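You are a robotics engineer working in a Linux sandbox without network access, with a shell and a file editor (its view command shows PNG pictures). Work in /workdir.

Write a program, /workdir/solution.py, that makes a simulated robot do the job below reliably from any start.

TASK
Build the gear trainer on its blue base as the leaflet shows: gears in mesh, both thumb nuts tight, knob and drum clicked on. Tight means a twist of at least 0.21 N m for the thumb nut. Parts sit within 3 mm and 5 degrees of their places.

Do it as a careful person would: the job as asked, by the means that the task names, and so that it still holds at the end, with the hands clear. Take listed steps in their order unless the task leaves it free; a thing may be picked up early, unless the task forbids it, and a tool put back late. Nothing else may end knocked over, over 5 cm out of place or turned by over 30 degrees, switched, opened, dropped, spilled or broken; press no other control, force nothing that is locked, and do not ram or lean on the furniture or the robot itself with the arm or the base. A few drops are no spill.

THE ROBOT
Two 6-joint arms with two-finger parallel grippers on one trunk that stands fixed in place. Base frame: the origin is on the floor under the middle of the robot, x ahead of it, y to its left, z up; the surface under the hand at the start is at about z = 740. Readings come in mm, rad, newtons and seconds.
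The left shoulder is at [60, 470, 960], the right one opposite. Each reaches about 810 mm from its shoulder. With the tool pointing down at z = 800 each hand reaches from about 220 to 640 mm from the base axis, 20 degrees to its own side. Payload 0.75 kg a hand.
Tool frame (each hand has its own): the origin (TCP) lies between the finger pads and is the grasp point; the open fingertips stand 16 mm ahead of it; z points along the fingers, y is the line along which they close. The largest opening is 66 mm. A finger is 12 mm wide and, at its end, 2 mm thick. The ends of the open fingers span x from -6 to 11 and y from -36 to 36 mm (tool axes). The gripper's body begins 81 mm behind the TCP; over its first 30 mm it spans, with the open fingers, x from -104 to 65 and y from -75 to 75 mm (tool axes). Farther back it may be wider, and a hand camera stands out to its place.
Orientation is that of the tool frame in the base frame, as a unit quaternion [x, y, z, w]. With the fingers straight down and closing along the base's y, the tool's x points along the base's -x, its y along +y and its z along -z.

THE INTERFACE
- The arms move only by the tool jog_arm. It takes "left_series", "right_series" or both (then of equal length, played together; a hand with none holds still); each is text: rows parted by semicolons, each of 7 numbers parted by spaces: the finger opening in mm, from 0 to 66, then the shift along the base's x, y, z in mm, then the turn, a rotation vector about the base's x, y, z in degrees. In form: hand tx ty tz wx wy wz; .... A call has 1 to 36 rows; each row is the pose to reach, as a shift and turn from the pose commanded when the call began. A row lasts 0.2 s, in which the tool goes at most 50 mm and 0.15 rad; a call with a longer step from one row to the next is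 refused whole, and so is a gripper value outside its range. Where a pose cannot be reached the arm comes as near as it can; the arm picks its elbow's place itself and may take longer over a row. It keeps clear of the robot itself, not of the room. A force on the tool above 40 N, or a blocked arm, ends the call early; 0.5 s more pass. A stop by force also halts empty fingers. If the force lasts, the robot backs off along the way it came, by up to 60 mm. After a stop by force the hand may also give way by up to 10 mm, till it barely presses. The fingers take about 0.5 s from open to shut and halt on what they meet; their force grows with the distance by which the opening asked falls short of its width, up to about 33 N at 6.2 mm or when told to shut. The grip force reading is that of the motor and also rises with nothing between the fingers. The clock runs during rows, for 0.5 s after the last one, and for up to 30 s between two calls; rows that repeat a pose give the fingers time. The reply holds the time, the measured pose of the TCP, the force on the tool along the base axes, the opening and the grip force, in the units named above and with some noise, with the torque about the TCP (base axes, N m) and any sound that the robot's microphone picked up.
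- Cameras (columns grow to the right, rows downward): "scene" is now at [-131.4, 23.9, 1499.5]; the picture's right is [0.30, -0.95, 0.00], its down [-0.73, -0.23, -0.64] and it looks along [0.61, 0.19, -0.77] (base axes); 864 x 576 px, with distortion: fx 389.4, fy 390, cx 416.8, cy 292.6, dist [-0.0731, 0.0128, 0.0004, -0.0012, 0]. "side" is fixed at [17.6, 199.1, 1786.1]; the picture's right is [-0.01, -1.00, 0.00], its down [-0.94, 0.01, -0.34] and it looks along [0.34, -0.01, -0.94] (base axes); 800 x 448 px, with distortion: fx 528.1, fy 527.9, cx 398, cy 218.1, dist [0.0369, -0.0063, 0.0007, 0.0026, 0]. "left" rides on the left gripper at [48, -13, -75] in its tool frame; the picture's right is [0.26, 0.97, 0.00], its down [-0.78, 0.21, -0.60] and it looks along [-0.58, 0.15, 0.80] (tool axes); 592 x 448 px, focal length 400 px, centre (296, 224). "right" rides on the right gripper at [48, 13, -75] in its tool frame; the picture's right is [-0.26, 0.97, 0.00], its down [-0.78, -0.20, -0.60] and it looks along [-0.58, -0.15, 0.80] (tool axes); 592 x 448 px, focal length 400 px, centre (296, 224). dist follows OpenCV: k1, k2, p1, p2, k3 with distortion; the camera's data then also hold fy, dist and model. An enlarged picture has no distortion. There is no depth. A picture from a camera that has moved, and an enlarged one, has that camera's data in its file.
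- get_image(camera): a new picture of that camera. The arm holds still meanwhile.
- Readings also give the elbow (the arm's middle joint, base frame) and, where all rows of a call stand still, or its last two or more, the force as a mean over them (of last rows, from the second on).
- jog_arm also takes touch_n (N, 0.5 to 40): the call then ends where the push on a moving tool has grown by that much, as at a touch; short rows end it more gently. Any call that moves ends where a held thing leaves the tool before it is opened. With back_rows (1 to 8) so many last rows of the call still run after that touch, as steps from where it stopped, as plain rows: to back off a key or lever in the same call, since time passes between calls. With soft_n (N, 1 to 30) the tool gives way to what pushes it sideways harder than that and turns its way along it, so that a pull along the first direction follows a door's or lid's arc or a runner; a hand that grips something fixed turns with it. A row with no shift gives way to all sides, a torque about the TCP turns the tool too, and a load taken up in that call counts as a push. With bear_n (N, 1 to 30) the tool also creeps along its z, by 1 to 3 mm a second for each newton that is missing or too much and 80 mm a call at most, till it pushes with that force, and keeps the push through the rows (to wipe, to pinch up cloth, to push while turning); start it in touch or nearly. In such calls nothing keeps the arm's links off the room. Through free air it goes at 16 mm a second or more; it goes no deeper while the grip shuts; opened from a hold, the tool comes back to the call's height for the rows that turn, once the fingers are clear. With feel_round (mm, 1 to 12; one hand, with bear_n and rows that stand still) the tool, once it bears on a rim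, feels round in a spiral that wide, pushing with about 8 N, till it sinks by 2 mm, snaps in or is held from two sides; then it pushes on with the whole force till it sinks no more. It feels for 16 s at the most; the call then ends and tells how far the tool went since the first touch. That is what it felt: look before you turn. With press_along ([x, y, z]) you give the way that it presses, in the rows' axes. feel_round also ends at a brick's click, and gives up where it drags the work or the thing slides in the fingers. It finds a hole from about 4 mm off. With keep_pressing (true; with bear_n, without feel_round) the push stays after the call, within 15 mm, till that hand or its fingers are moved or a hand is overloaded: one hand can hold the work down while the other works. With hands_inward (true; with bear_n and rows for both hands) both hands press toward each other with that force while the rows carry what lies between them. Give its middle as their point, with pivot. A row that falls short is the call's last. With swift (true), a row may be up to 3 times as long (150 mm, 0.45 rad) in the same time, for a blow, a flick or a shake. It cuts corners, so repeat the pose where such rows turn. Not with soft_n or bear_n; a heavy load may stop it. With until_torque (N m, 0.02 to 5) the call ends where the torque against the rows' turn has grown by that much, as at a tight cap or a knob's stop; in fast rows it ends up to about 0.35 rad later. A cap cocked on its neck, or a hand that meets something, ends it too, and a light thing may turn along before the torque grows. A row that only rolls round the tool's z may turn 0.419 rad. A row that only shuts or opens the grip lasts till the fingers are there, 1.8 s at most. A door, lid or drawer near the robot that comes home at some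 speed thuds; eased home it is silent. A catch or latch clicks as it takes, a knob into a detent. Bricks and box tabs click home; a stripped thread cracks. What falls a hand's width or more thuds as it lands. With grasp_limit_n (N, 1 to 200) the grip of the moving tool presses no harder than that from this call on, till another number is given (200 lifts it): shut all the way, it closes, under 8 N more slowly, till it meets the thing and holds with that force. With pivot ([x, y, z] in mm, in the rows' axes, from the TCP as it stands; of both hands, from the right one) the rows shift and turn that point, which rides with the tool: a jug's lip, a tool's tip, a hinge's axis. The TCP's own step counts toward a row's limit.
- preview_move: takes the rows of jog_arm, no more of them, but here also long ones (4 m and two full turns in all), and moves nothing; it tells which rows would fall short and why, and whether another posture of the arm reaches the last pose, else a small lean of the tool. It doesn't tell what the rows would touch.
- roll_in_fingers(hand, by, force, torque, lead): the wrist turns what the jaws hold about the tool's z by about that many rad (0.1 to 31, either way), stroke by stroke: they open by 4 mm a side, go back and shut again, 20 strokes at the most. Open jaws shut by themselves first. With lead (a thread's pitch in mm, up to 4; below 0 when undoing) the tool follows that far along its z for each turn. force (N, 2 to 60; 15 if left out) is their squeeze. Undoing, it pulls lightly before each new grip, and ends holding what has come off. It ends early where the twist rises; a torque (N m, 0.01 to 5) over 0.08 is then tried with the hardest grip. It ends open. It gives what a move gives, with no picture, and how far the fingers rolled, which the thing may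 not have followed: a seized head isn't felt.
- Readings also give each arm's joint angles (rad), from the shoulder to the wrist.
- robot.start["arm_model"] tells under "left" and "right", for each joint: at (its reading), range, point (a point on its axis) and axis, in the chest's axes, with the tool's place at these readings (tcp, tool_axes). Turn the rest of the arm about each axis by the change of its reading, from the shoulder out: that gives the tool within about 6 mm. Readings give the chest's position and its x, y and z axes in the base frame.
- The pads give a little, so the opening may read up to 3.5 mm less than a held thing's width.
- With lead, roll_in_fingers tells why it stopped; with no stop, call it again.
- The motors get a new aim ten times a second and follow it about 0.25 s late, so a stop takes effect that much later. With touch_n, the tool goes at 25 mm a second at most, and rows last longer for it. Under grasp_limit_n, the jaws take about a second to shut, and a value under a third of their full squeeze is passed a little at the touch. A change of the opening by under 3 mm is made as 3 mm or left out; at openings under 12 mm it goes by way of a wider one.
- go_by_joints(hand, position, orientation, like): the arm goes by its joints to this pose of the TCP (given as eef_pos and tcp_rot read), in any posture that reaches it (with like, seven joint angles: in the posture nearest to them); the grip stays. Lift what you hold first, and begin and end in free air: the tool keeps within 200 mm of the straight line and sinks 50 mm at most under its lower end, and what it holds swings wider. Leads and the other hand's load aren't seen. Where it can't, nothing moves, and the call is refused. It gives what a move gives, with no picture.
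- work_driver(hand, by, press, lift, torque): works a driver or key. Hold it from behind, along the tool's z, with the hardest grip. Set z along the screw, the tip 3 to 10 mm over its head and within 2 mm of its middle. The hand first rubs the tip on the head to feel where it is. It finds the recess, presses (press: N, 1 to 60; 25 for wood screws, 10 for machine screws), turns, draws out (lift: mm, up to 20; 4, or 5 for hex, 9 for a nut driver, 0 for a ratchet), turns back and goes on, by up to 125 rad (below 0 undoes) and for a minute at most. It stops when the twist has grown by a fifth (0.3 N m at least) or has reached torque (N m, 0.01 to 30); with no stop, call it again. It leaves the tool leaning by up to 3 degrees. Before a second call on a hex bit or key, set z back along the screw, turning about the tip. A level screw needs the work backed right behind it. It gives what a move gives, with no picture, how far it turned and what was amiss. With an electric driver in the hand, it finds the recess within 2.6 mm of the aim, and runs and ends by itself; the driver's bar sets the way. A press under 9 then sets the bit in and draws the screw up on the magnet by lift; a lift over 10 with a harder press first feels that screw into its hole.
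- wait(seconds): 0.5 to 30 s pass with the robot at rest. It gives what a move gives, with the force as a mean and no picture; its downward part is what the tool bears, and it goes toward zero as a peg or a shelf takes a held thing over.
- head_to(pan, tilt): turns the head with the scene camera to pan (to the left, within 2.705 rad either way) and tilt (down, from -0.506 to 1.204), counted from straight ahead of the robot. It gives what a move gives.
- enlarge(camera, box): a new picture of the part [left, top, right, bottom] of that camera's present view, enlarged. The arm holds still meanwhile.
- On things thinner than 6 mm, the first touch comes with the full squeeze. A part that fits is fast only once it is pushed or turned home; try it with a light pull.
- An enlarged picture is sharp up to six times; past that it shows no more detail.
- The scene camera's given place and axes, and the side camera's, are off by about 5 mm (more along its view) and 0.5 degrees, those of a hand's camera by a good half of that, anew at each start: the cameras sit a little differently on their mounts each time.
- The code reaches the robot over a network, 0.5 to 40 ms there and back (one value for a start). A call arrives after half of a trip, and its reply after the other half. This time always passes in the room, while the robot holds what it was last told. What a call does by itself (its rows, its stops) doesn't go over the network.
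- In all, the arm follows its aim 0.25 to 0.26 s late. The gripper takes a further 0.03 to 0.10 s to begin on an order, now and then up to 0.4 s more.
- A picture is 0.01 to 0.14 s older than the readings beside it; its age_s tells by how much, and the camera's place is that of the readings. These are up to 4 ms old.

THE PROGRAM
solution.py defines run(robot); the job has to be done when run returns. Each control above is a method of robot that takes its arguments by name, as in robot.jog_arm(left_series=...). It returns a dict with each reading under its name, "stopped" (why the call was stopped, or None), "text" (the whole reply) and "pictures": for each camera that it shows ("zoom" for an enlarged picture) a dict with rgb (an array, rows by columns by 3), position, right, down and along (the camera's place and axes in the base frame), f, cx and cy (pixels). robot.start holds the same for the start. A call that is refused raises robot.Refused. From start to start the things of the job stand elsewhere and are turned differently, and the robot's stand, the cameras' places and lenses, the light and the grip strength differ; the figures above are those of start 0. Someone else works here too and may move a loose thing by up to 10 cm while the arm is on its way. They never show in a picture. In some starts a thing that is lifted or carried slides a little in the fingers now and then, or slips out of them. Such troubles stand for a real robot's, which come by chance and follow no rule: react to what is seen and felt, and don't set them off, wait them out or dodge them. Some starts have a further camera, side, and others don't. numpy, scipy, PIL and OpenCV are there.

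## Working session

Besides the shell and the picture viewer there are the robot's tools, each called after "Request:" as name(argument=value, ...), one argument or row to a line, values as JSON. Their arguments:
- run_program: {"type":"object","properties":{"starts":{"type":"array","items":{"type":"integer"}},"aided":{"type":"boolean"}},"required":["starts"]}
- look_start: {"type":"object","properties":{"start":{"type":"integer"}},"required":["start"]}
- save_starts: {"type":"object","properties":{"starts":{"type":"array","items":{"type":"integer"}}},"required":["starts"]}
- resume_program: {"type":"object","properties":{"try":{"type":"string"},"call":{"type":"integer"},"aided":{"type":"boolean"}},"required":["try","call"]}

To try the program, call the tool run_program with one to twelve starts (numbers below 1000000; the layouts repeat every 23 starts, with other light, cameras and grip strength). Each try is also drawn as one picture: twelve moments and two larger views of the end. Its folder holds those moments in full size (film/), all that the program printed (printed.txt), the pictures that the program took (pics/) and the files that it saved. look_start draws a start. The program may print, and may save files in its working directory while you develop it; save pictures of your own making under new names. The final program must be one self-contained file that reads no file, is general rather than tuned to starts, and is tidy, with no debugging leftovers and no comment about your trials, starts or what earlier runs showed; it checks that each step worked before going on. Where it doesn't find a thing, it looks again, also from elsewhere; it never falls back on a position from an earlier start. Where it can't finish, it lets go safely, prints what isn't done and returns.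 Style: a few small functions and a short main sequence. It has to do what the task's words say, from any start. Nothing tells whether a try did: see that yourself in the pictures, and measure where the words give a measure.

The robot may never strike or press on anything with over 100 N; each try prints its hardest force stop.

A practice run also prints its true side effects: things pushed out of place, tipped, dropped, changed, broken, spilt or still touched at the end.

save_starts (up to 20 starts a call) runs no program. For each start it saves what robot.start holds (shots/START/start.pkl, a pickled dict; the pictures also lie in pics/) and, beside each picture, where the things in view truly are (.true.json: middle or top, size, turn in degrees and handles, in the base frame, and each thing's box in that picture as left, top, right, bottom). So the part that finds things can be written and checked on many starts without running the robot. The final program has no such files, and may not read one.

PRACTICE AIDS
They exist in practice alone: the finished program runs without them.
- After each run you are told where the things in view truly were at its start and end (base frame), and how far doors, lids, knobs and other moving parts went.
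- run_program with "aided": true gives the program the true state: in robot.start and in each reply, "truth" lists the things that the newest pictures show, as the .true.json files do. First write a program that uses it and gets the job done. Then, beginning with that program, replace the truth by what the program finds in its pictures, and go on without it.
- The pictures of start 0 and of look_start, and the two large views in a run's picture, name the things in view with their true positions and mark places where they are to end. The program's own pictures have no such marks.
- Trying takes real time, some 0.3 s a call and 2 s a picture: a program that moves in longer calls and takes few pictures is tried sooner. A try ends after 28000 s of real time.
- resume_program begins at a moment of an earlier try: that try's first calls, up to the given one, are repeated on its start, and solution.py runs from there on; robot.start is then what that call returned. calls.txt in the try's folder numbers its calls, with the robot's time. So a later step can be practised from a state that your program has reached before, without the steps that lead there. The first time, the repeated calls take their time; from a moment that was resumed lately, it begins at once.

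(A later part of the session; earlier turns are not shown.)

```bash
cd /workdir; cat src/h_job.py; cat dev/hooks.py
```

```text
# ---------------------------------------------------------------- fastening

THREAD = 1.25       # the studs' pitch
FIRM = (0.36, 0.3, 0.27)    # twists in N m that show a nut tight if read in one, two or three grips


def stand_over(bench, thing, place, opening):
    """Brings the hand that suits best over a place on a fitted part, and looks at it. Gives the arm and its lean."""
    choices = list(product(bench.arms, range(0, 31, 2) if thing.shape is NUT else range(0, 36, 5)))
    tools = [raised(pointing(arm, place, lean), 22) @ shift(*-TIP) for arm, lean in choices]
    costs = [strain(arm, tool[None])[0] + (lean + 5 * min(lean, 8)) * (thing.shape is NUT)
             for (arm, lean), tool in zip(choices, tools)]
    if not np.isfinite(min(costs)):
        raise Failed(f"no hand reaches the {thing.shape.name}")
    arm, lean = choices[np.argmin(costs)]
    note("over", thing.shape.name, arm.hand, lean, min(costs))  #dev
    park(bench, arm)
    arm.opening = opening
    travel(arm, tools[np.argmin(costs)], Relief(bench.things))
    if look_at(bench, arm, thing, (-4, 0, 4)) is None:
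        raise Failed(f"the {thing.shape.name} isn't to be seen on the trainer")
    return arm, lean


@dataclass
class Winder:
    """A hand's way round a nut. Rolls are in degrees, clockwise as seen from above."""
    arm: Arm
    lean: float             # away from the shoulder, as the reach demands
    home: np.ndarray

    def slant(self, roll):
        """The lean, split into a slight tilt of the line between the fingers and a pitch about that line."""
        tilt = min(self.lean, 6) * np.sin(rad(roll))
        return tilt, (self.lean - tilt * np.sin(rad(roll))) / np.cos(rad(roll))

    def at(self, roll, rise):
        tilt, pitch = self.slant(roll)
        place = apply(self.home, (4.5 + rise + 4 * abs(np.sin(rad(pitch)))) * Z)
        return (outward(self.arm.hand, place) @ spin(Z, -roll) @ spin(X, tilt) @ spin(Y, -pitch)
                @ DOWN @ shift(*-TIP))

    @property
    def stroke(self):
        """How far it can roll to either side."""
        return next((roll - 5 for roll in range(35, 160, 5) if abs(self.slant(roll)[1]) > 32), 155)

    @property
    def roll(self):
        x, y, _ = (inv(outward(self.arm.hand, self.home[:3, 3])) @ self.arm.tool)[:3, 1]
        return np.degrees(np.arctan2(x, y))

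    @property
    def twist(self):
        """The twist about the tool's axis, in which only the last joint's friction shows."""
        return -self.arm.reading("ft_torque") @ self.arm.tool[:3, 2]

    @property
    def feels_true(self):
        """Whether that twist is the nut's: late in a leaning hand's stroke, the strain on the fingers adds to it."""
        return self.lean <= 6 or self.roll < 20


def twist_home(winder):
    """Twists the held nut on by degrees, till it resists well. Gives the twist that it has borne."""
    arm, borne = winder.arm, winder.twist
    about_stud = nudged(np.eye(4), np.r_[0, 0, 0, rad(-1.3) * arm.tool[2, :3]], TIP * Z)
    for _ in range(6):
        if borne > FIRM[0]:
            break
        arm.jog([arm.aim @ about_stud] * 3)
        borne = max(borne, winder.twist)
        note("twist", winder.roll, "T", arm.reading("ft_torque") * 100, "axis", winder.twist * 100, "F", arm.reading("contact_force"), "gap", arm.gap)  #dev
    return borne


def screw_on(winder, nut):
    """Turns the held nut till the stroke is at its end or the nut resists. Gives the twist that it has borne."""
    arm, home = winder.arm, winder.home
    seated = (nut.frame - home)[2, 3] < 0.4
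    while arm.gap > 24 and (winder.feels_true or not seated):
        if seated and (borne := twist_home(winder)) > 0.13:
            return borne
        start, height = winder.roll, (nut.frame - home)[2, 3]
        if start > winder.stroke - 8:
            break
        turns = np.cumsum(np.minimum(0.3 * np.arange(1, 22) ** 1.7, 7.5 if height > 2 else 4.5))
        free = arm.follow([winder.at(start + turned, height - 1.5 - THREAD * turned / 360)
                           for turned in np.unique(np.minimum(turns, winder.stroke - start))], TOUCH, until_torque=0.15)
        nut.frame = raised(home, max(height - THREAD * (winder.roll - start) / 360, 0))
        note("stroke", start, "to", winder.roll, "height", height, "felt", apply(inv(home) @ arm.tool, TIP) - 4.5 * Z, "T", arm.reading("ft_torque") * 100, "axis", winder.twist * 100, "F", arm.reading("contact_force"), "gap", arm.gap, "free", free)  #dev
        seated = not free or winder.twist > 0.17 or (nut.frame - home)[2, 3] < 0.1
    return 0.0


def tighten(bench, nut, home):
    """Turns a nut down its stud, stroke by stroke. Tells whether it ends on the bridge and tight."""
    arm, lean = stand_over(bench, nut, apply(nut.frame, 4.5 * Z), 42)
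    winder, twists, tight, held = Winder(arm, lean, home), [], False, True
    while held and not tight and len(twists) < 8 + 1100 / winder.stroke:
        height = (nut.frame - home)[2, 3]
        share = (-0.32, 0, -0.58, 0.26)[len(twists) % 4] if any(twists) or height < 0.3 else -1     # mid rolls grip best
        rolls = np.linspace(winder.roll, share * winder.stroke, int(abs(winder.roll - share * winder.stroke)) // 8 + 3)
        arm.follow([winder.at(roll, height + 5) for roll in rolls])
        home_in(arm, winder.at(rolls[-1], height), 1.6)
        arm.set_fingers(0)
        twists.append(screw_on(winder, nut))
        tight, held = any(sum(twist > least for twist in twists) > k for k, least in enumerate(FIRM)), arm.gap > 24
        arm.set_fingers(42)
    arm.move(raised(arm.tool, 20), 8)
    seen = look_at(bench, arm, nut, (-3, 0, 3))
    note("FAST", tight, np.array(twists) * 100, "counted", (nut.frame - home)[2, 3], "seen", seen and (seen.frame - home)[:3, 3])  #dev
    return tight and seen is not None and min(seen.frame[2, 3], nut.frame[2, 3]) < home[2, 3] + 1.5


def click_on(bench, cap, home):
    """Presses on the knob or the drum with the shut fingers, harder and harder, till it snaps on."""
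    def snapped():
        return any(norm(place - cap.heart) < 40 for arm in bench.arms for place in arm.snaps)

    if not snapped():
        top = apply(cap.frame, 17 * Z)
        arm, lean = stand_over(bench, cap, top, WIDE)
        lowest = TIP + 5 * X * (lean > 0)           # leaning fingers press with the edge of their tips
        tool = pointing(arm, top, lean) @ shift(*-lowest)
        arm.set_fingers(0)
        home_in(arm, raised(tool, 5), 1.2)
        for force in (0, 8, 15, 21, 26, 30, 36, 46):
            free = arm.move(raised(tool, -3), 2, -force * Z)
            note("push", force, apply(arm.tool, lowest) - top, arm.reading("contact_force"), arm.reply["stopped"])  #dev
            if snapped() or not free:
                break
        arm.move(raised(tool, 20), 5, TOUCH)
    return snapped()


# ---------------------------------------------------------------- the job

MOST_TROUBLES = 10      # in one step


@dataclass
class Step:
    shape: Shape
    y: float                    # along the base
    z: float                    # to which the part's underside sinks without force
    meets: float                # the height at which it meets its hole or shaft
    fasten: callable = None
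    home: float = None          # the height at which it is fast
    fitted: Thing = None

    def part(self, bench):
        return Thing(self.shape, bench.base.frame @ shift(0, self.y, self.z))


def leaflet_steps():
    return [
        *(Step(BUSH, y, 9, 18) for y in (0, PITCH, -PITCH)),
        Step(WHITE, 0, 10, 26), Step(RED, PITCH, 10, 26), Step(GREEN, -PITCH, 10, 26),
        *(Step(PILLAR, y, 18, 85.3) for y in (STUD, -STUD)),
        Step(BRIDGE, 0, 61, 85.3),
        Step(BUSH, 0, 62, 82), Step(BUSH, PITCH, 62, 95), Step(BUSH, -PITCH, 62, 95),
        *(Step(NUT, y, 78.5, 85.3, tighten, 71) for y in (STUD, -STUD)),
        Step(KNOB, PITCH, 83.5, 95, click_on, 82.5), Step(DRUM, -PITCH, 83.5, 95, click_on, 82.5),
    ]


def move_to_wait(bench, thing, todo):
    """Takes a part to where it can wait for its turn. Tells whether there was a way."""
    its_turn = max(k for k, step in enumerate(todo) if step.shape is thing.shape)
    *later, part = (step.part(bench) for step in todo[:its_turn + 1])
    leg = plan(bench, thing, part.frame, later)
    note("WAIT", thing.shape.name, thing.heart, leg.arm.hand, leg.cost, leg.target[:3, 3])  #dev
    if np.isfinite(leg.cost):
        pick(bench, leg)
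        set_down(bench, leg.arm, leg.target)
    return np.isfinite(leg.cost)


def fetch(bench, todo):
    """Gets the next step's part into a hand that can fit it, by as many changes of grip as that takes."""
    part = todo[0].part(bench)
    for _ in range(8):
        if not bench.loose(part.shape):
            raise Failed(f"no {part.shape.name} is to be found")
        leg = min((plan(bench, thing, part.frame) for thing in bench.loose(part.shape)), key=lambda leg: leg.cost)
        note("LEG", part.shape.name, todo[0].y, leg.thing.heart, "tilt", leg.thing.tilt, leg.arm.hand, leg.cost, "last" if leg.last else leg.target[:3, 3], "lean", angle(leg.tool[:3, 2], -Z) * np.sign(leg.tool[2, 0]), "slack", leg.slack)  #dev
        if not np.isfinite(leg.cost):
            obstacles = filter(None, (in_the_way(bench, thing) for thing in bench.loose(part.shape)))
            if not any(move_to_wait(bench, obstacle, todo) for obstacle in obstacles):
                break
            continue
        pick(bench, leg)
        if leg.last:
            return leg.arm
        set_down(bench, leg.arm, leg.target)
    raise Failed(f"no hand can bring the {part.shape.name} to its place")


def check_place(bench, arm, step, rises=(0,)):
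    """Looks whether a step's part is in its place, and notes it as fitted, as still loose or as missing."""
    part = step.part(bench)
    seen = look_at(bench, arm, part, rises)
    if seen and ((rise := (seen.heart - part.heart)[2]) > -5 or seen.tilt > 10):
        aside = norm((seen.heart - part.heart)[:2])
        seen.loose = aside > 2.5 or seen.tilt > 4 or rise > (4 if step.fasten else 2.5)
        note("NOT HOME" if seen.loose else "DONE", step.shape.name, aside, rise, seen.tilt)  #dev
        step.fitted = None if seen.loose else part
        bench.things.append(step.fitted or seen)


def fit_part(bench, todo):
    """Puts the next step's part in its place, after fetching any parts that it would shut in."""
    step, part = todo[0], todo[0].part(bench)
    for thing in list(shut_in_by(bench, part)):
        if obstacle := in_the_way(bench, thing):
            move_to_wait(bench, obstacle, todo)
        move_to_wait(bench, thing, todo)
    arm = fetch(bench, todo)
    bench.things.remove(release(bench, arm, insert(bench, arm, part.frame, step.meets - step.z)))
    check_place(bench, arm, step)
    if not step.fitted:
        raise Failed(f"the {step.shape.name} isn't in its place")


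def fasten_part(bench, step):
    home = bench.base.frame @ shift(0, step.y, step.home)
    if not step.fasten(bench, step.fitted, home):
        raise Failed(f"the {step.shape.name} isn't fast")
    step.fitted.frame = home


def empty_hands(bench):
    for arm in bench.arms:
        if arm.load:
            set_aside(bench, arm)


def dig_out(bench, done, todo):
    """Takes fitted parts off again, the last first, as long as they shut in a part that has fallen among them."""
    for thing in bench.loose():
        while done and not done[-1].fasten and not todo[0].fitted and is_shut_in(bench, thing):
            todo.insert(0, done.pop())
            part, todo[0].fitted = todo[0].fitted, None
            part.loose = True
            note("DIG", part.shape.name, "for", thing.shape.name, thing.heart)  #dev
            move_to_wait(bench, part, todo)


def recover(bench, step):
    """Empties the hands and finds lost parts, which may also have dropped into their place."""
    empty_hands(bench)
    if bench.missing(step.shape) and not step.fitted:
        part = step.part(bench)
        if arm := look_from_over(bench, part.heart, (90, 120, 150)):
            check_place(bench, arm, step, np.arange(0, step.meets - step.z + 3, 4))
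    if any(map(bench.missing, PARTS)):
        look_round(bench)


def build(bench, todo):
    """Works the steps off the list, trying each of them several times."""
    done, troubles = [], 0
    done = getattr(bench, "done", done)  #dev
    while todo:
        checkpoint(bench, todo)  #dev
        try:
            if troubles:
                recover(bench, todo[0])
                dig_out(bench, done, todo)
            if not todo[0].fitted:
                fit_part(bench, todo)
            if todo[0].fasten:
                fasten_part(bench, todo[0])
            done.append(todo.pop(0))
            troubles = 0
        except (Failed, bench.robot.Refused) as trouble:
            print("Trying again:", trouble)
            note("TROUBLE", trouble)  #dev
            troubles += 1
            if troubles > MOST_TROUBLES:
                raise


def get_ready(bench):
    """Clears the view, finds the base and the parts, and calibrates both arms against the base."""
    for arm in bench.arms:
        arm.move(parked(arm), 28)
    bench.find_fixtures()
    bench.survey()
    for arm in bench.arms:
        calibrate(bench, arm)
    bench.recentre()
    if any(map(bench.missing, PARTS)):
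        look_round(bench)


def withdraw(bench):
    """Puts down whatever is still held, and takes the hands clear."""
    for action in (empty_hands, empty_hands, park, park):
        with suppress(Failed, bench.robot.Refused):
            action(bench)


def run(robot):
    bench, todo = Bench(robot, [Arm(robot, hand) for hand in HANDS]), leaflet_steps()
    try:
        get_ready(bench)
        build(bench, todo)
    except (Failed, robot.Refused) as trouble:
        print(f"Not finished, as {trouble}. Still to do:", ", ".join(step.shape.name for step in todo))
    withdraw(bench)
    bench.zoom(bench.base.heart, (70, 150, 110))  #dev
# appended to practice builds only
import sys, time, pickle, traceback, os
sys.path.insert(0, '/workdir/dev')
from dbg2 import overlay
np.set_printoptions(linewidth=400, suppress=True, precision=1)
_S = dict(n=0, t=0.0, pic=0, t0=time.time(), c0=time.process_time())
def note(*words, level=1, picture=None):
    tail = ''
    if picture is not None:
        _S['pic'] += 1
        view, things, blockers = picture
        cv2.imwrite(f"ov{_S['pic']:03d}.jpg", overlay(globals(), view, things, blockers)[..., ::-1], [1, 88]); tail = f" [ov{_S['pic']:03d} n{_S['n']}]"
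        with open('views.pkl', 'ab') as f: pickle.dump((_S['pic'], _S['n'], view.frame, view.f, view.centre, [(t.shape.name, t.frame) for t in things], [(t.shape.name, t.frame) for t in blockers]), f)
    with open('log.txt', 'a') as f:
        f.write(f"{'  ' * (level - 1)}c{_S['n']} t{_S['t']:.0f} " + ' '.join(f'{w:.2f}' if isinstance(w, (float, np.floating)) or getattr(w, 'shape', 1) == () else str(w) for w in words) + tail + '\n')
def record(*row):
    with open('moves.pkl', 'ab') as f: pickle.dump(row, f)
_SHAPES = {s.name: s for s in (*PARTS, BASE, RACK, LEAFLET)}
def _flat(t): return t and (t.shape.name, t.frame, t.loose)
def _full(t): return t and Thing(_SHAPES[t[0]], t[1], t[2])
def checkpoint(bench, todo):
    arms = [{**{k: v for k, v in vars(a).items() if k not in ('robot', 'reply')}, 'load': _flat(a.load)} for a in bench.arms]
    rest = {k: v for k, v in vars(bench).items() if k not in ('robot', 'arms', 'things', 'base', 'rack', 'ghosts', 'done')}
    pickle.dump((arms, rest, [_flat(t) for t in bench.things], len(todo), _S['t']), open(f"ck{_S['n']:04d}.pkl", 'wb'))
    note('CHECKPOINT', 16 - len(todo), 'cpu', time.process_time() - _S['c0'])
def restore(robot, path):
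    arms, rest, things, left, _ = pickle.load(open(path, 'rb'))
    bench = object.__new__(Bench); bench.ghosts = []; vars(bench).update(rest, robot=robot, things=[_full(t) for t in things], arms=[])
    bench.base, bench.rack = bench.things[:2]
    for state in arms:
        arm = object.__new__(Arm); arm.snaps = []; arm.misses = []; vars(arm).update(state, robot=robot, reply=robot.start, load=_full(state['load'])); bench.arms.append(arm)
    steps = leaflet_steps(); bench.done = steps[:16 - left]
    for step in bench.done: step.fitted = nearest(bench.fixed()[3:], step.part(bench).heart)
    return bench, steps[16 - left:]
_USUAL = ('left_', 'right_', 'chest', 'head', 'time', 'left joints', 'right joints', 'stops so far')
class Counting:
    def __init__(self, robot):
        self._robot, self.start, self.Refused = robot, robot.start, robot.Refused
    def __getattr__(self, name):
        def call(**kw):
            r = getattr(self._robot, name)(**kw)
            _S['n'] += 1; _S['t'] = r.get('time', _S['t'])
            for line in r.get('text', '').splitlines() if name not in ('get_image', 'enlarge') else ():
                if line.strip() and not line.startswith(_USUAL): note('TEXT', line[:300])
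            return r
        return call
_run = run
def run(robot):
    try: _run(Counting(robot))
    except Exception: note('CRASH', traceback.format_exc()); print('CRASH')
    note('END real', time.time() - _S['t0'], 'cpu', time.process_time() - _S['c0'])

def resume(path, steps=16):
    def go(robot):
        bench, todo = restore(robot, path)
        try: build(bench, todo[:steps] if steps < 0 else todo)
        except Failed as e: print('GAVE UP', e)
        park(bench)
        bench.zoom(bench.base.heart, (70, 150, 110))
    return go
if 'RESUME' in globals(): _run = resume(RESUME)
```

```bash
cd /workdir; cat src/e_arm.py
```

```text
# ---------------------------------------------------------------- an arm

UPPER_ARM, FOREARM, HAND, KINK = 305.85, 300.0, 199.75, 0.19595
DOWN = pose(np.diag([-1.0, 1.0, -1.0]))
WIDE = 66.0
TIP = np.array([3.4, 0, 16.2])                                  # the middle of the fingertips, in the tool frame
STIFFNESS = np.array([43, 265, 227, 10.4, 37, 10.4]) * 1000     # of the joints, in N mm to the radian
END_STOPS = np.array([3, 1.212, 3.05, 3, 2.15, 3])              # joint angles that are never commanded past
LOWEST = np.array([-2.9, -1.7, 0.2 + KINK, -2, 0.2, -2.85])     # the joint angles that it works between
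HIGHEST = np.array([2.9, 1.205, 3, 2, 2.1, 2.85])
FIXED = spread([0.05, 0.05, 0.05, 0.02, 0.02, 0.02])
ASKEW = spread([8, 8, 10, 10, 10, 10])
WANDER = spread([0.5, 0.5, 0.5, 0.15, 0.15, 0.15])              # what joint offsets don't explain of the tool's pose
PLAY = block_diag(np.diag(rad([0.4, 0.4, 0.4, 1.5, 1.5, 1.5]) ** 2), 4 * np.eye(3), WANDER)    # in a strange posture


def shoulder(hand):
    return np.array([60.0, -470.0 * SIDE[hand], 960.0])


def outward(hand, place):
    """The frame at a place whose x points level away from the shoulder."""
    return shift(*place) @ spin(Z, np.degrees(np.arctan2(*(place - shoulder(hand))[1::-1])))


def forward(hand, joints, about=None):
    """The tool's pose at the joint angles, and the shift and turn that each joint gives to a point."""
    roll, frame, points, axes = SIDE[hand] * Z, pose(place=shoulder(hand)), [], []
    links = zip((roll, Y, Y, roll, Y, roll), joints + (0, KINK, -KINK, 0, 0, 0), (0, UPPER_ARM, FOREARM, 0, 0, HAND))
    for axis, turned, length in links:
        points.append(frame[:3, 3])
        axes.append(frame[:3, :3] @ axis)
        frame = frame @ pose(turn(axis * turned)) @ shift(0, 0, length)
    about = frame[:3, 3] if about is None else about
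    return frame, np.c_[np.cross(axes, about - np.array(points)), axes].T


def inverse(hand, tools):
    """The joint angles for tool poses. The elbow comes out nearly straight where they are out of reach."""
    x, y, z = (tools[..., :3, 3] - HAND * tools[..., :3, 2] - shoulder(hand)).T
    cos = np.clip((x * x + y * y + z * z - UPPER_ARM ** 2 - FOREARM ** 2) / (2 * UPPER_ARM * FOREARM), -1, 0.995)
    swing, bend = np.arctan2(y, x), np.arccos(cos)
    dip = np.arctan2(np.hypot(x, y), z) - np.arctan2(FOREARM * np.sin(bend), UPPER_ARM + FOREARM * cos)
    forearm = Rotation.from_euler("ZY", np.stack([swing, dip + bend], -1)).as_matrix()
    wrist = (forearm.swapaxes(-1, -2) @ tools[..., :3, :3]).T
    joints = [swing, dip - KINK, bend + KINK, np.arctan2(wrist[2, 1], wrist[2, 0]),
              np.arccos(np.clip(wrist[2, 2], -1, 1)), np.arctan2(wrist[1, 2], -wrist[0, 2])]
    return np.stack(joints, -1) * np.array([SIDE[hand], 1, 1, SIDE[hand], 1, SIDE[hand]])


def aim_for(hand, joints, heading, force=(0, 0, 0)):
    """The pose to command so that the joints arrive, in spite of their sag and friction, and push with a force."""
    tool, slopes = forward(hand, joints)
    levers = forward(hand, joints, apply(tool, -110 * Z))[1][2] / 1000
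    sag = levers * (0, 45, 30, 170, -50, 0)
    friction = np.array([1.8, max(-35 * levers[1] - 3, 9), 5.1, 1, 2.3, 0.5])
    aim = joints + (sag + friction * heading) / 1000 + force @ slopes[:3] / STIFFNESS
    return forward(hand, np.minimum(aim, END_STOPS))[0]


def finger_sections(gap):
    """The cross sections of both fingers at the tip, the knuckle and the root."""
    sections = [(-1.6, 8.4, 0, 1.85, 16.2), (-18.2, 18.2, 4.5, 23.1, -32.5), (-25, 25, 5, 25, -62)]
    finger = np.array([[(x0, y0, z), (x1, y0, z), (x1, y1, z), (x0, y1, z)] for x0, x1, y0, y1, z in sections])
    return [(finger + gap / 2 * Y) * (1, side, 1) for side in (-1, 1)]


def fingers_shape(gap):
    shape = Shape("fingers")
    for tip, knuckle, root in finger_sections(gap):
        inward = -np.sign(tip[2, 1]) * Y
        shape.line(tip[0], knuckle[0], inward, inward, 1.5).line(tip[0], tip[1], inward, inward, 0.8)
        shape.line(tip[2], knuckle[2], X, X, 1.5).line(tip[1], tip[2], X, X, 0.5).solid(np.r_[tip, knuckle, root])
    return shape


def between(start, end, shares):
    step = step_between(start, end, start[:3, 3])
    return [nudged(start, step * share, start[:3, 3]) for share in shares]


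def eased(count):
    return np.sin(np.arange(1, count + 1) / count * np.pi / 2) ** 2


class Arm:
    """Moves one arm in the bench's frame. Its camera keeps a Kalman estimate of the readings' errors."""

    def __init__(self, robot, hand):
        self.robot, self.hand, side = robot, hand, SIDE[hand]
        self.errors = np.zeros(15)          # joint offsets, shift of the bench, and what is left at the tool
        self.doubt = block_diag(np.diag(rad([0.8, 0.8, 0.8, 2.5, 2.5, 2.5]) ** 2), 144 * np.eye(3), WANDER)
        axes = [[-0.256 * side, -0.776, -0.576], [0.967, -0.206 * side, -0.153 * side], [0, -0.596, 0.803]]
        self.mount = pose(Rotation.from_matrix(axes).as_matrix(), (48, 13 * side, -74.5))
        self.opening, self.load = WIDE, None            # a held thing's frame is given in the tool frame
        self.snaps, self.misses = [], []                # where the tool was at each snap, and each pick that failed
        self.joints = None
        self.read(robot.start)
        self.aim = self.heading = self.unsure = None
        self.reset_aim()

    def reset_aim(self):
        """Takes the commanded pose to be the one that holds the arm where it is."""
        self.heading, self.unsure = np.zeros(6), 100.0
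        self.aim = aim_for(self.hand, self.joints, self.heading)

    def read(self, reply):
        self.reply = reply
        place, quaternion = self.reading("eef_pos"), self.reading("tcp_rot")
        joints = inverse(self.hand, pose(Rotation.from_quat(quaternion).as_matrix(), place))
        kept = 1.0 if self.joints is None else np.exp(-norm(joints - self.joints) / 0.25)
        fading = np.r_[np.ones(9), np.full(6, min(kept, 0.97))]
        self.joints, self.errors = joints, self.errors * fading
        self.doubt = self.doubt * np.outer(fading, fading)
        self.doubt[9:, 9:] += (1 - fading[-1] ** 2) * WANDER
        if any("snap" in line for line in reply.get("text", "").splitlines() if line.startswith("heard")):
            self.snaps.append(self.tool[:3, 3])

    def reading(self, name):
        return np.array(self.reply[f"{self.hand}_{name}"])

    @property
    def tool(self):
        tool = shift(*self.errors[6:9]) @ forward(self.hand, self.joints + self.errors[:6])[0]
        return nudged(tool, self.errors[9:], tool[:3, 3])

    @property
    def gap(self):
        return float(self.reading("finger_gap"))

    @property
    def held(self):
        return replace(self.load, frame=self.tool @ self.load.frame)

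    def joints_for(self, tools):
        tools = np.array(tools)
        tools[..., :3, :3] = turn(-self.errors[12:]) @ tools[..., :3, :3]
        tools[..., :3, 3] -= self.errors[6:9] + self.errors[9:12]
        return inverse(self.hand, tools) - self.errors[:6]

    def jog(self, aims, **options):
        """Plays commanded poses as rows. Tells whether they ran to their end."""
        for first in range(0, len(aims), 22):
            batch = aims[first:first + 22]
            steps = [step_between(self.aim, aim, self.aim[:3, 3]) for aim in batch]
            rows = "; ".join(" ".join(f"{v:.3f}" for v in (self.opening, *s[:3], *np.degrees(s[3:]))) for s in steps)
            self.read(self.robot.jog_arm(**{f"{self.hand}_series": rows}, **options))
            self.aim = batch[-1]
            halted = self.reply["stopped"] or "out of reach" in self.reply["text"]
            if halted:
                self.reset_aim()
            if self.load and self.gap < 5:
                name, self.load = self.load.shape.name, None
                raise Failed(f"the {name} slipped out of the fingers")
            if halted:
                return False
        return True

    def follow(self, tools, force=None, **options):
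        """Runs through poses. Without a force the way is free, so a miss is put down to the aim."""
        aims, first = [self.aim], self.joints
        last = first
        for joints in self.joints_for(tools):
            moves = abs(joints - last) > (0.0006, 0.001, 0.002, 0.002, 0.002, 0.002)
            self.heading, last = np.where(moves, np.sign(joints - last), self.heading), np.where(moves, joints, last)
            aim = aim_for(self.hand, joints, self.heading, np.zeros(3) if force is None else force)
            step = step_between(aims[-1], aim, aims[-1][:3, 3])
            count = int(max(norm(step[:3]) / 48, norm(step[3:]) / 0.14)) + 1
            aims += between(aims[-1], aim, np.arange(1, count + 1) / count)
        heading = self.heading  #dev
        done = self.jog(aims[1:] + aims[-1:], **options)
        miss = step_between(tools[-1], self.tool, tools[-1][:3, 3])
        note("move", self.hand, "free" if force is None else force, "miss", miss * (1, 1, 1, 57.3, 57.3, 57.3), "q", (joints - self.joints) * 1000, "hd", heading.astype(int), "F", self.reading("contact_force"), "gap", self.reading("finger_gap"), self.reply["stopped"] or "", level=2)  #dev
        record(self.hand, first, joints, inverse(self.hand, aim), self.joints, heading, force is None, self.reading('contact_force'), self.reading('ft_torque'), self.load and self.load.shape.name, len(aims), miss, self.unsure)  #dev
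        if done and force is None and (joints < END_STOPS).all() and joints[2] > LOWEST[2] - 0.05:
            self.unsure += 0.2 + (norm(joints - first) / 0.3) ** 2
            self.unsure /= 1 + self.unsure
            self.aim = nudged(self.aim, self.unsure * miss, self.aim[:3, 3])
        return done

    def move(self, target, pace=20.0, force=None, **options):
        """Goes straight to a pose, by pace mm to a row."""
        step = step_between(self.tool, target, self.tool[:3, 3])
        count = int(max(norm(step[:3]) / pace, norm(step[3:]) / 0.07)) + 2
        return self.follow(between(self.tool, target, eased(count)), force, **options)

    def set_fingers(self, opening, **options):
        self.opening = min(opening, WIDE)
        self.jog([self.aim] * 3, **options)

    def view(self):
        picture = self.robot.get_image(camera=self.hand)["pictures"][self.hand]
        return View(picture, self.tool @ self.mount)

    def blockers(self):
        fingers = Thing(fingers_shape(self.gap), self.tool)
        return [fingers, self.held] if self.load else [fingers]

    def find_mount(self, views):
        """Finds how the camera sits on the hand, by the outline of the open fingers."""
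        fingers = Thing(fingers_shape(self.gap), np.eye(4))
        fingers.shape.solids = []
        for view in views:
            view.frame = self.mount
        guesses = [replace(fingers, frame=shift(*self.mount[:3, 2] * farther)) for farther in range(-12, 13, 3)]
        doubt = spread([4, 4, 4, 0.3, 0.3, 0.3])
        match = best(fit(views, slide(view, guess, 10).thing, doubt, prior=fingers, reaches=(8, 5, 3, 2, 1.2))
                     for view, guess in product(views, guesses))
        note("mount", self.hand, match.score, match.thing.frame[:3, 3])  #dev
        self.mount = inv(match.thing.frame) @ self.mount

    def slopes(self, point):
        """How a point that rides with the tool shifts and turns with each of the errors."""
        lever = np.eye(6)
        lever[:3, 3:] = np.cross(np.eye(3), point - self.tool[:3, 3]).T
        joints = forward(self.hand, self.joints + self.errors[:6], point - self.errors[6:9])[1]
        return np.c_[joints, np.eye(6, 3), lever]

    def locate(self, view, thing, doubt, others, span=0.0):
        """Finds a thing in this hand's view, allowing for the doubt about its pose and about the tool's."""
        view.frame, slopes = self.tool @ self.mount, self.slopes(thing.heart)
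        own = slopes @ self.doubt @ slopes.T
        blockers = self.blockers() + [other for other in others if other is not thing]
        span = max(span, 2.5 * np.sqrt(np.trace((own + doubt)[:3, :3])))
        guesses = scattered(view, thing, own + doubt if doubt is ASKEW else own)
        rough = ranked(slide(view, guess, span, blockers) for guess in guesses)
        starts = [(start, (10, 6, 4, 2, 1.5, 1.2)[0 if span > 8 else 2:]) for start in rough[:5]]
        match = best(fit([view], start.thing, own + doubt, blockers, thing, reaches)
                     for start, reaches in [*starts, (rough[0], (2.5, 1.5, 1.2))])
        note("sight", self.hand, thing.shape.name, "span", span, "rough", rough[0].score, "score", match.score, "n", match.count, "tilt", match.thing.tilt, "off", step_between(thing.frame, match.thing.frame, thing.heart) * (1, 1, 1, 57.3, 57.3, 57.3), picture=(view, [match.thing], blockers))  #dev
        return match

    def learn(self, view, thing, doubt, match):
        """Corrects the tool's pose by where a thing was found. Gives the thing as it is then seen."""
        tool, slopes = self.tool, self.slopes(thing.heart)
        expected = slopes @ self.doubt @ slopes.T + doubt
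        gain = self.doubt @ slopes.T @ inv(expected)
        self.errors = self.errors + gain @ step_between(match.thing.frame, thing.frame, thing.heart)
        self.doubt = self.doubt - gain @ (expected - match.doubt) @ gain.T
        view.frame = self.tool @ self.mount
        return replace(thing, frame=self.tool @ inv(tool) @ match.thing.frame)

    def sight(self, view, thing, doubt, others, least=0.28):
        """Finds a thing and corrects the tool's pose by it. The match lacks a thing if it's poor."""
        match = self.locate(view, thing, doubt, others)
        return replace(match, thing=self.learn(view, thing, doubt, match) if match.score > least else None)

    def take_bearing(self, view, things):
        """Corrects the tool's pose by the base, and by the fitted bridge if little of the base shows."""
        for mark in (thing for thing in things if thing.shape in (BASE, BRIDGE) and not thing.loose):
            doubt = FIXED if mark.shape is BASE else 60 * FIXED
            match = self.sight(view, mark, doubt, things)
            if match.count > 90:
                if match.score < 0.5:       # the arm may be much farther off than thought
                    self.doubt = self.doubt + PLAY
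                    if not self.sight(view, mark, doubt, things, max(match.score, 0.25) + 0.2).thing:
                        self.doubt = self.doubt - PLAY
                return

    def find_part(self, view, guesses, doubt, others, span):
        """Finds a part near one of its guessed poses, also if it's upside down or askew. Gives it as seen, or None."""
        blockers, found = others + self.blockers(), []
        guess = likeliest(view, guesses, max(0.6 * span, 3), blockers, 1.1)
        ways, twins = [guess, flipped(guess)], [other for other in others if other.shape is guess.shape]
        for leeway, way in product((doubt, ASKEW), ways[:1 + (180 in guess.shape.tilts)]):
            least = 0.45 if guess.shape is BRIDGE else 0.3 if way is guess else 0.5
            if leeway is ASKEW:
                plain = max((match.score for match, _, used in found if used is doubt), default=0)
                if plain > 0.45 * (view.scale(guess.heart) > 3):        # only a close look tells a slight lean
                    break
                least = max(plain + 0.2, 0.55)
            match = self.locate(view, way, leeway, others, span)
            glare = way is guess and leeway is doubt and match.score > SURE
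            if (match.score > least and nearest([guess, *twins], match.thing.heart) is guess
                    and has_its_colour(view, match.thing, blockers, glare)
                    and all(match.thing.strays(earlier.thing, 10) for earlier, *_ in found)):
                found.append((match, way, leeway))
        if found:
            match, way, leeway = max(found, key=lambda entry: entry[0].evidence + 12 * (entry[1] is guess))
            return self.learn(view, way, leeway, match)

    def sight_load(self, view, others):
        """Checks how the held thing sits in the fingers, and finds it again if it has slid. Tells if it was seen."""
        held, blockers, tip = self.held, self.blockers()[:1] + others, apply(self.tool, TIP)
        snug = spread([0.15, 0.1, 0.15, 0.25, 0.3, 3], self.tool)
        match = fit([view], held, snug, blockers)
        first = match.score  #dev
        if match.score < 0.5 and held.shape in GEARS:
            held = likeliest(view, lookalikes(held), 3, blockers, 1.1)
            match = best([match, fit([view], held, snug, blockers)])
        for degrees in (0, -8, 8, -16, 16, -24, 24)[:1 if match.score > 0.5 else None]:
            guess = replace(held, frame=nudged(held.frame, np.r_[0, 0, 0, self.tool[:3, 1] * rad(degrees)], tip))
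            slid = fit([view], slide(view, guess, 10, blockers).thing, spread([3, 0.4, 3, 1.5, 5, 4], self.tool),
                       blockers, guess, (8, 5, 3, 2, 1.5, 1.2))
            tipped = angle(held.frame[:3, 2], slid.thing.frame[:3, 2])
            match = best([match, replace(slid, score=slid.score - 0.1 - tipped / 350)])
        note("load", self.hand, held.shape.name, "first", first, "score", match.score, "off (tool)", np.kron(np.eye(2), self.tool[:3, :3].T) @ step_between(held.frame, match.thing.frame, held.heart) * (1, 1, 1, 57.3, 57.3, 57.3), picture=(view, [match.thing], blockers))  #dev
        if match.score > 0.2:
            self.load = replace(held, frame=inv(self.tool) @ match.thing.frame)
        return match.score > 0.2
```

```bash
cd /workdir; cat src/d_bench.py src/b_things.py
```

```text
# ---------------------------------------------------------------- the bench

SURE, LIKELY = 0.55, 0.35                       # scores of matches
WORKTOP = np.array([(-250, -520), (330, 440)])  # the trainer's part of the table, from its bolted base


class Failed(Exception):
    """A step didn't work."""


def top_at(things, points):
    """The height of the highest thing over each of the points, or of the table."""
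    heights = np.full(points.shape[:-1], TABLE)
    for thing in things:
        back = inv(thing.frame)
        for planes in thing.shape.solids:
            enters, leaves = pierce(planes, apply(back, points * (1, 1, 0) + 2000 * Z), -back[:3, 2])
            heights = np.where(enters < leaves, np.maximum(heights, 2000 - enters), heights)
    return heights


def lying(shape, tilt, heading, place):
    """A thing at rest on a level surface, with its heart over the given place on that surface."""
    frame = spin(Z, heading) @ spin(X, tilt)
    x, y, _ = apply(frame, shape.heart)
    return Thing(shape, shift(*place - np.array([x, y, apply(frame, shape.corners)[:, 2].min()])) @ frame, True)


def on_ray(view, thing, pixel):
    """The thing shifted level, so that its heart shows at the pixel."""
    return replace(thing, frame=shift(*view.at_height(pixel, thing.heart[2]) - thing.heart) @ thing.frame)


def settle(view, match, blockers, floor=None):
    """Makes a rough match exact: finds a gear's teeth, then fits the pose near to how it lies."""
    height = match.thing.heart[2] if floor is None else floor
    thing = on_ray(view, replace(match.thing, frame=shift(0, 0, height - match.thing.heart[2]) @ match.thing.frame),
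                   view.pixels(match.thing.heart))
    level = thing.tilt < 1 or thing.tilt > 179
    doubt = spread([6, 6, 1, 1, 1, 8] if level else [6, 6, 3, 8, 8, 10])
    if thing.shape in GEARS:
        thing = fit([view], thing, doubt, blockers, reaches=(6, 4)).thing if not level else thing
        thing = best(slide(view, turned, 2.5, blockers) for turned in lookalikes(thing)).thing
        return fit([view], thing, doubt, blockers)
    return best(fit([view], guess, doubt, blockers) for guess in lookalikes(thing))


def overlaps(thing, others):
    """Whether a thing would stand inside one of the others."""
    points = apply(thing.frame, (thing.shape.spots[:, 0] + thing.shape.heart) / 2)
    return any(norm(thing.heart - other.heart) < 15 or any(
        (np.c_[apply(inv(other.frame), points), np.ones(len(points))] @ planes.T < -1).all(1).any()
        for planes in other.shape.solids) for other in others)


def disc(width):
    return cv2.getStructuringElement(cv2.MORPH_ELLIPSE, [int(width) | 1] * 2)


def outlines(mask):
    return cv2.findContours(mask, cv2.RETR_EXTERNAL, cv2.CHAIN_APPROX_NONE)[0]


def blobs(view, colour, known=()):
    """The middle, long axis and length (pixels) of each patch of a colour that isn't on a known thing."""
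    scale = view.scale(view.at_height(view.size / 2, TABLE))
    mask = (view.colour(colour) > 0.4).astype(np.uint8)
    for thing in known:
        for piece in thing.shape.pieces:
            hull = cv2.convexHull(np.clip(view.pixels(apply(thing.frame, piece)), -9999, 9999).astype(np.int32))
            cv2.polylines(cv2.fillConvexPoly(mask, hull, 0), [hull], True, 0, int(2 * scale) + 1)
    mask = cv2.morphologyEx(cv2.morphologyEx(mask, cv2.MORPH_OPEN, disc(2.5 * scale)), cv2.MORPH_CLOSE, disc(3 * scale))
    mask = cv2.drawContours(mask, outlines(mask), -1, 1, -1)
    for outline in outlines(cv2.morphologyEx(mask, cv2.MORPH_OPEN, disc((13 if colour == "grey" else 7) * scale))):
        middle, sides, degrees = cv2.minAreaRect(outline)
        degrees += 90 * (sides[1] > sides[0])
        yield np.array(middle), np.array([np.cos(rad(degrees)), np.sin(rad(degrees))]), max(sides)


def recognise(view, shape, blob, floor, blockers, may_lean):
    """How well, and in which pose, a shape that rests at the floor's height explains a patch of colour."""
    pixel, axis, length = blob
    ends = view.at_height([pixel, pixel + axis], floor)
    across = np.degrees(np.arctan2(*(ends[1] - ends[0])[1::-1])) + 90
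    length, size = length / view.scale(ends[0]), np.ptp(shape.spots[:, 0], axis=0).max()
    span = 35 if shape is BRIDGE else max(12, (length - size) / 2)
    found = Match(None, 0.0)
    leans = [tilt for tilt in range(18, 180, 18) if may_lean and abs(np.subtract(shape.tilts, tilt)).min() > 8]
    for tilt in (*shape.tilts, *leans * (shape is not BRIDGE)) if 0.45 * size < length < size + 75 else ():
        headings = (across + np.arange(-6, 7, 2) if shape is BRIDGE else range(0, 360, 15) if tilt % 180
                    else range(0, 18, 6) if shape.period else [0])
        guesses = [on_ray(view, lying(shape, tilt, heading, floor * Z), pixel) for heading in headings]
        rough = ranked(slide(view, guess, span, blockers) for guess in guesses)
        match = best(with_colour(view, settle(view, match, blockers, guesses[0].heart[2]), blockers)
                     for match in rough[:2])
        trust = (0.9 if tilt and shape not in GEARS else 1) * (0.9 if tilt in leans else 1)
        found = best([found, replace(match, score=match.score * trust)])
        if found.score > 0.6 and tilt:
            break
    return found


class Bench:
    """What is known about the things on the table."""

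    def __init__(self, robot, arms):
        self.robot, self.arms, self.things = robot, arms, []
        self.ghosts = []            # things that a close look didn't bear out
        self.correction = np.eye(4)
        self.whole = self.table_colour = self.base = self.rack = None

    def find_fixtures(self):
        """Finds the base, turning the head if need be, and then the rack and the leaflet beside it."""
        for pan in (0.0, 0.5, -0.5, None):
            self.whole = self.robot.get_image(camera="scene")["pictures"]["scene"]
            self.table_colour = np.percentile(self.whole["rgb"][200:330, 330:530], 65, axis=(0, 1))
            if self.find_base():
                break
            if pan is None:
                raise Failed("the blue base isn't to be seen")
            self.robot.head_to(pan=pan, tilt=0.85)
        self.rack = self.find_fixture(RACK, (46, 285), (60, 60, 20), 40)
        self.find_fixture(LEAFLET, (215, 30), (150, 330, 300), 110)

    def zoom(self, middle, half):
        """An enlarged scene picture that holds a box standing on the table."""
        corners = np.array(list(product((-1, 1), (-1, 1), (0, 1)))) * half + (*middle[:2], TABLE)
        view = View(self.whole, self.correction @ camera_frame(self.whole))
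        flat = (view.pixels(corners) - view.centre) / view.f
        bend = self.whole.get("dist", [0])[0] * np.minimum((flat ** 2).sum(1, keepdims=True), 1.5)
        pixels = np.clip(flat * (1 + bend) * view.f + view.centre, 0, view.size).astype(int)
        picture = self.robot.enlarge(camera="scene", box=[*pixels.min(0).tolist(), *pixels.max(0).tolist()])
        picture = picture["pictures"]["zoom"]
        return View(picture, self.correction @ camera_frame(picture), self.table_colour)

    def bare_table(self, view):
        """The colour of the table round the base."""
        points = apply(self.base.frame, [(x, y, 0) for x in range(-120, 121, 15) for y in range(-180, 181, 15)])
        points = points[view.inside(view.pixels(points)) & ~hidden(view.eye, points, self.things, 8)]
        return np.median(sample(view.rgb, view.pixels(points)[None])[0], axis=0) + 6

    def find_base(self):
        """Finds the base, and corrects the scene camera's pose by the base's size and levelness."""
        whole = View(self.whole, camera_frame(self.whole), self.table_colour)
        places = [whole.at_height(pixel, TABLE + PLATE) for pixel, _, length in blobs(whole, "blue") if length > 50]
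        for place in sorted(places, key=lambda place: norm(place - (450, 0, TABLE)))[:4]:
            view = self.zoom(place, (70, 170, 90))
            rough = best(slide(view, lying(BASE, 0, heading, place - PLATE * Z), 25) for heading in range(-30, 31, 2))
            match = fit([view], rough.thing, spread([20, 20, 20, 0.5, 0.5, 5]), reaches=(8, 5, 3, 2, 1.5, 1.2))
            if match.score > 0.4:
                seen = match.thing.frame
                foot = view.at_height(view.pixels(seen[:3, 3]), TABLE)
                level = pose(turn_between(seen[:3, 2], Z) @ seen[:3, :3], foot)
                self.correction = level @ inv(seen)
                self.base, view.frame = Thing(BASE, level), self.correction @ view.frame
                self.things.append(self.base)
                self.table_colour = self.bare_table(view)
                break
        return self.base

    def find_fixture(self, shape, near, half, span):
        place = apply(self.base.frame, (*near, 0))
        view = self.zoom(place + (half[0] - 60) * X, np.add(half, (40, 40, 0)))
        guesses = [Thing(shape, self.base.frame @ shift(*near, 0) @ spin(Z, heading)) for heading in range(-12, 13, 2)]
        rough = best(slide(view, guess, span, [self.base]) for guess in guesses)
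        match = settle(view, rough, [self.base], guesses[0].heart[2])
        self.things.append(match.thing)
        return match.thing

    def recentre(self):
        """Takes out the level shift that the arms have found between the scene camera's frame and the robot's."""
        offset = np.mean([arm.errors[6:9] for arm in self.arms], axis=0) * (1, 1, 0)
        self.correction = shift(*-offset) @ self.correction
        for thing in self.things:
            thing.frame = shift(*-offset) @ thing.frame
        for arm in self.arms:
            arm.errors[6:9] -= offset

    def on_worktop(self, points, margin):
        flat = apply(inv(self.base.frame), points)[..., :2]
        return ((flat > WORKTOP[0] + margin) & (flat < WORKTOP[1] - margin)).all(-1)

    def besides(self, thing):
        return [other for other in self.things if other is not thing]

    def loose(self, shape=None):
        return [thing for thing in self.things if thing.loose and shape in (None, thing.shape)]

    def fixed(self):
        return [thing for thing in self.things if not thing.loose]

    def missing(self, shape):
        return shape.count - sum(thing.shape is shape for thing in self.things)

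    def survey(self):
        """Looks for the missing parts in the scene camera's pictures."""
        y = self.base.frame[1, 3]
        self.search([self.zoom((x, y + aside), (140, 165, 70)) for x in (340, 610) for aside in (-310, 0, 310)])

    def search(self, views, blockers=(), bars=(SURE, LIKELY)):
        """Adds the missing parts that the views show, the clearest first."""
        for least, colour in product(bars, ("brass", "red", "green", "black", "grey")):
            known = [thing for thing in self.things if not thing.shape.deck or (thing.shape, colour) == (RACK, "grey")]
            wanted = any(shape.colour == colour and self.missing(shape) for shape in PARTS)
            patches = [(view, blob) for view in views if wanted for blob in blobs(view, colour, [*known, *blockers])]
            matches = []
            for view, blob in sorted(patches, key=lambda patch: abs(patch[1][0] / patch[0].size - 0.5).max()):
                matches += self.explain(view, blob, colour, [*self.things, *blockers], least < SURE)
                self.accept(matches, SURE)
            self.accept(matches, least)

    def explain(self, view, blob, colour, blockers, may_lean):
        """The matches of the missing parts with a patch of colour."""
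        place = view.at_height(blob[0], TABLE)
        covers = [thing for thing in self.things if hidden(view.eye, place[None], [thing], 1)[0]]
        if not self.on_worktop(place, -50) or any(thing.shape.colour == colour for thing in covers):
            return []
        decks = [thing for thing in covers if thing.shape.deck]
        floors = [TABLE] + [TABLE + thing.shape.deck for thing in decks]
        matches = [(recognise(view, shape, blob, floor, blockers, may_lean), floor) for floor in floors
                   for shape in PARTS if shape.colour == colour and self.missing(shape)]
        return [match for match, floor in matches if match.thing and top_at(decks, match.thing.heart) > floor - 1
                and self.on_worktop(match.thing.heart, -30 if match.thing.shape in GEARS else 2)]

    def accept(self, matches, least):
        for match in ranked(matches):
            if (match.score > least and self.missing(match.thing.shape)
                    and not overlaps(match.thing, self.things + self.ghosts * int(least < SURE))):
                self.things.append(match.thing)
                match.thing.score = match.score  #dev


# ---------------------------------------------------------------- the kit

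PITCH, STUD = 48.0, 104.0       # from the middle of the base to the outer shafts and to the studs
PLATE = 18.0                    # the height of the base


def bolted_block(shape, x, y, z):
    shape.deck = z
    shape.box((-x, -y, 0), (x, y, z), 3.0).box((-12, y, 0), (12, y + 22, 5), 3.0)
    return shape.box((-12, -y - 22, 0), (12, -y, 5), 3.0)


def base_shape():
    shape = bolted_block(Shape("base", "blue"), 45, 125, PLATE)
    for y in (-PITCH, 0, PITCH):
        mark = np.array([(-4.15, -9.15, 0), (4.15, -9.15, 0), (4.15, 9.15, 0), (-4.15, 9.15, 0)])
        shape.hole((0, y, PLATE), 9.15, 0).outline(mark + (-37.8, y, PLATE), Z, 1.0)
    for y in (-STUD, STUD):
        shape.turned([(4, PLATE, 0), (4, 85.3, 0.9), (0, 85.3, 0)], (0, y, 0), painted=False)
    return shape.paint(list(product((-22, 22), range(-120, 121, 20), [PLATE])), Z)


def rack_shape():
    shape = bolted_block(Shape("rack"), 70, 60, 22)
    for x, y in RACK_HOLES:
        shape.hole((x, y, 22), 6.5, 0)
    return shape


def leaflet_shape():
    face = np.array([(0, -211, 1), (0, 211, 1), (152, 211, 262), (152, -211, 262)], float)
    return Shape("leaflet").outline(face, unit(Z - 1.7 * X), 4.0).solid(np.r_[face, face[:2] + 304 * X])


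def bridge_shape():
    holds = [(y, 5, 3, 36) for y in (0, -24, 24, -76, 76)]
    shape = Shape("bridge", "grey", period=180, holds=holds).box((-18, -120, 0), (18, 120, 10), 3.0)
    for y, radius in ((-STUD, 4.45), (-PITCH, 9.3), (0, 9.3), (PITCH, 9.3), (STUD, 4.45)):
        shape.hole((0, y, 10), radius, 0.65)
    return shape.paint(list(product((-13, 13), range(-110, 111, 20), [10])), Z)


def shaft_shape(name, colour, length, tilts, period):
    holds = [(0, length - 11, 8, 12), (0, 7, 5, 12)] + [(0, 42, 7, 20)] * (colour == "red")
    profile = [(0, 0, 0), (6, 0, 1.1), (6, 16, 0), (10, 16, 0.8), (10, 50.4, 0.8), (6, 50.4, 0), (6, length, 1.1),
               (0, length, 0)]
    return Shape(name, colour, 1, tilts, period, holds).turned(profile, painted=False)


def flanged_shape(name, colour, count, bore, step, flange, height, bevel, tilts):
    profile = [(bore, 5, 0), (bore, 0, 1.1), (9, 0, 0.85), (9, step, 0), (flange, step, bevel), (flange, height, bevel),
               (bore, height, 1.1), (bore, height - 5, 0)]
    holds = [(0, (step + height) / 2, 2.7 if step > 5 else 5.5, 2 * flange)]
    return Shape(name, colour, count, tilts, 0, holds).turned(profile)


def cap_shape(name, colour, radius):
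    profile = [(6, 5, 0), (6, 0, 1), (radius, 0, 0.65), (radius, 14, 0.4), (radius - 0.4, 14, 0),
               (radius - 0.4, 16.3, 0.7), (0, 16.3, 0)]
    shape = Shape(name, colour, 1, (0, 180, 90), 0, [(0, 9, 5.5, 2 * radius)]).turned(profile)
    return shape.rings(profile[:3]).rings(profile[:3])      # the bore alone tells which way is up, so it counts thrice


RACK_HOLES = ((45, 0), (-45, 38), (-45, -38))
BASE, RACK, LEAFLET, BRIDGE = base_shape(), rack_shape(), leaflet_shape(), bridge_shape()
BUSH = flanged_shape("bush", "brass", 6, 6.2, 9, 13, 17, 0.75, (0, 180, 66, 90))
NUT = flanged_shape("thumb nut", "grey", 2, 4.5, 5, 13.5, 14, 0.3, (0, 180, 90))
WHITE = shaft_shape("white gear", "grey", 72, (0, 36, 126), 90).gear(20, 19, 28.6, 23.5).gear(12, 34, 43.8)
RED = shaft_shape("red gear", "red", 85, (0, 104, 76), 30).gear(12, 19, 28.6, 13)
GREEN = shaft_shape("green gear", "green", 85, (0, 52, 124), 18).gear(20, 34, 43.8, 19)
PILLAR = Shape("pillar", "black", 2, (0, 90), 0, [(0, 33, 8, 20)]).turned(
    [(4.4, 5, 0), (4.4, 0, 1.5), (10, 0, 0.45), (10, 43, 0.45), (4.4, 43, 1.5), (4.4, 38, 0)])
KNOB, DRUM = cap_shape("knob", "red", 20.7), cap_shape("drum", "green", 15.7)
GEARS = (WHITE, RED, GREEN)
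PARTS = (BUSH, *GEARS, PILLAR, BRIDGE, NUT, KNOB, DRUM)
```

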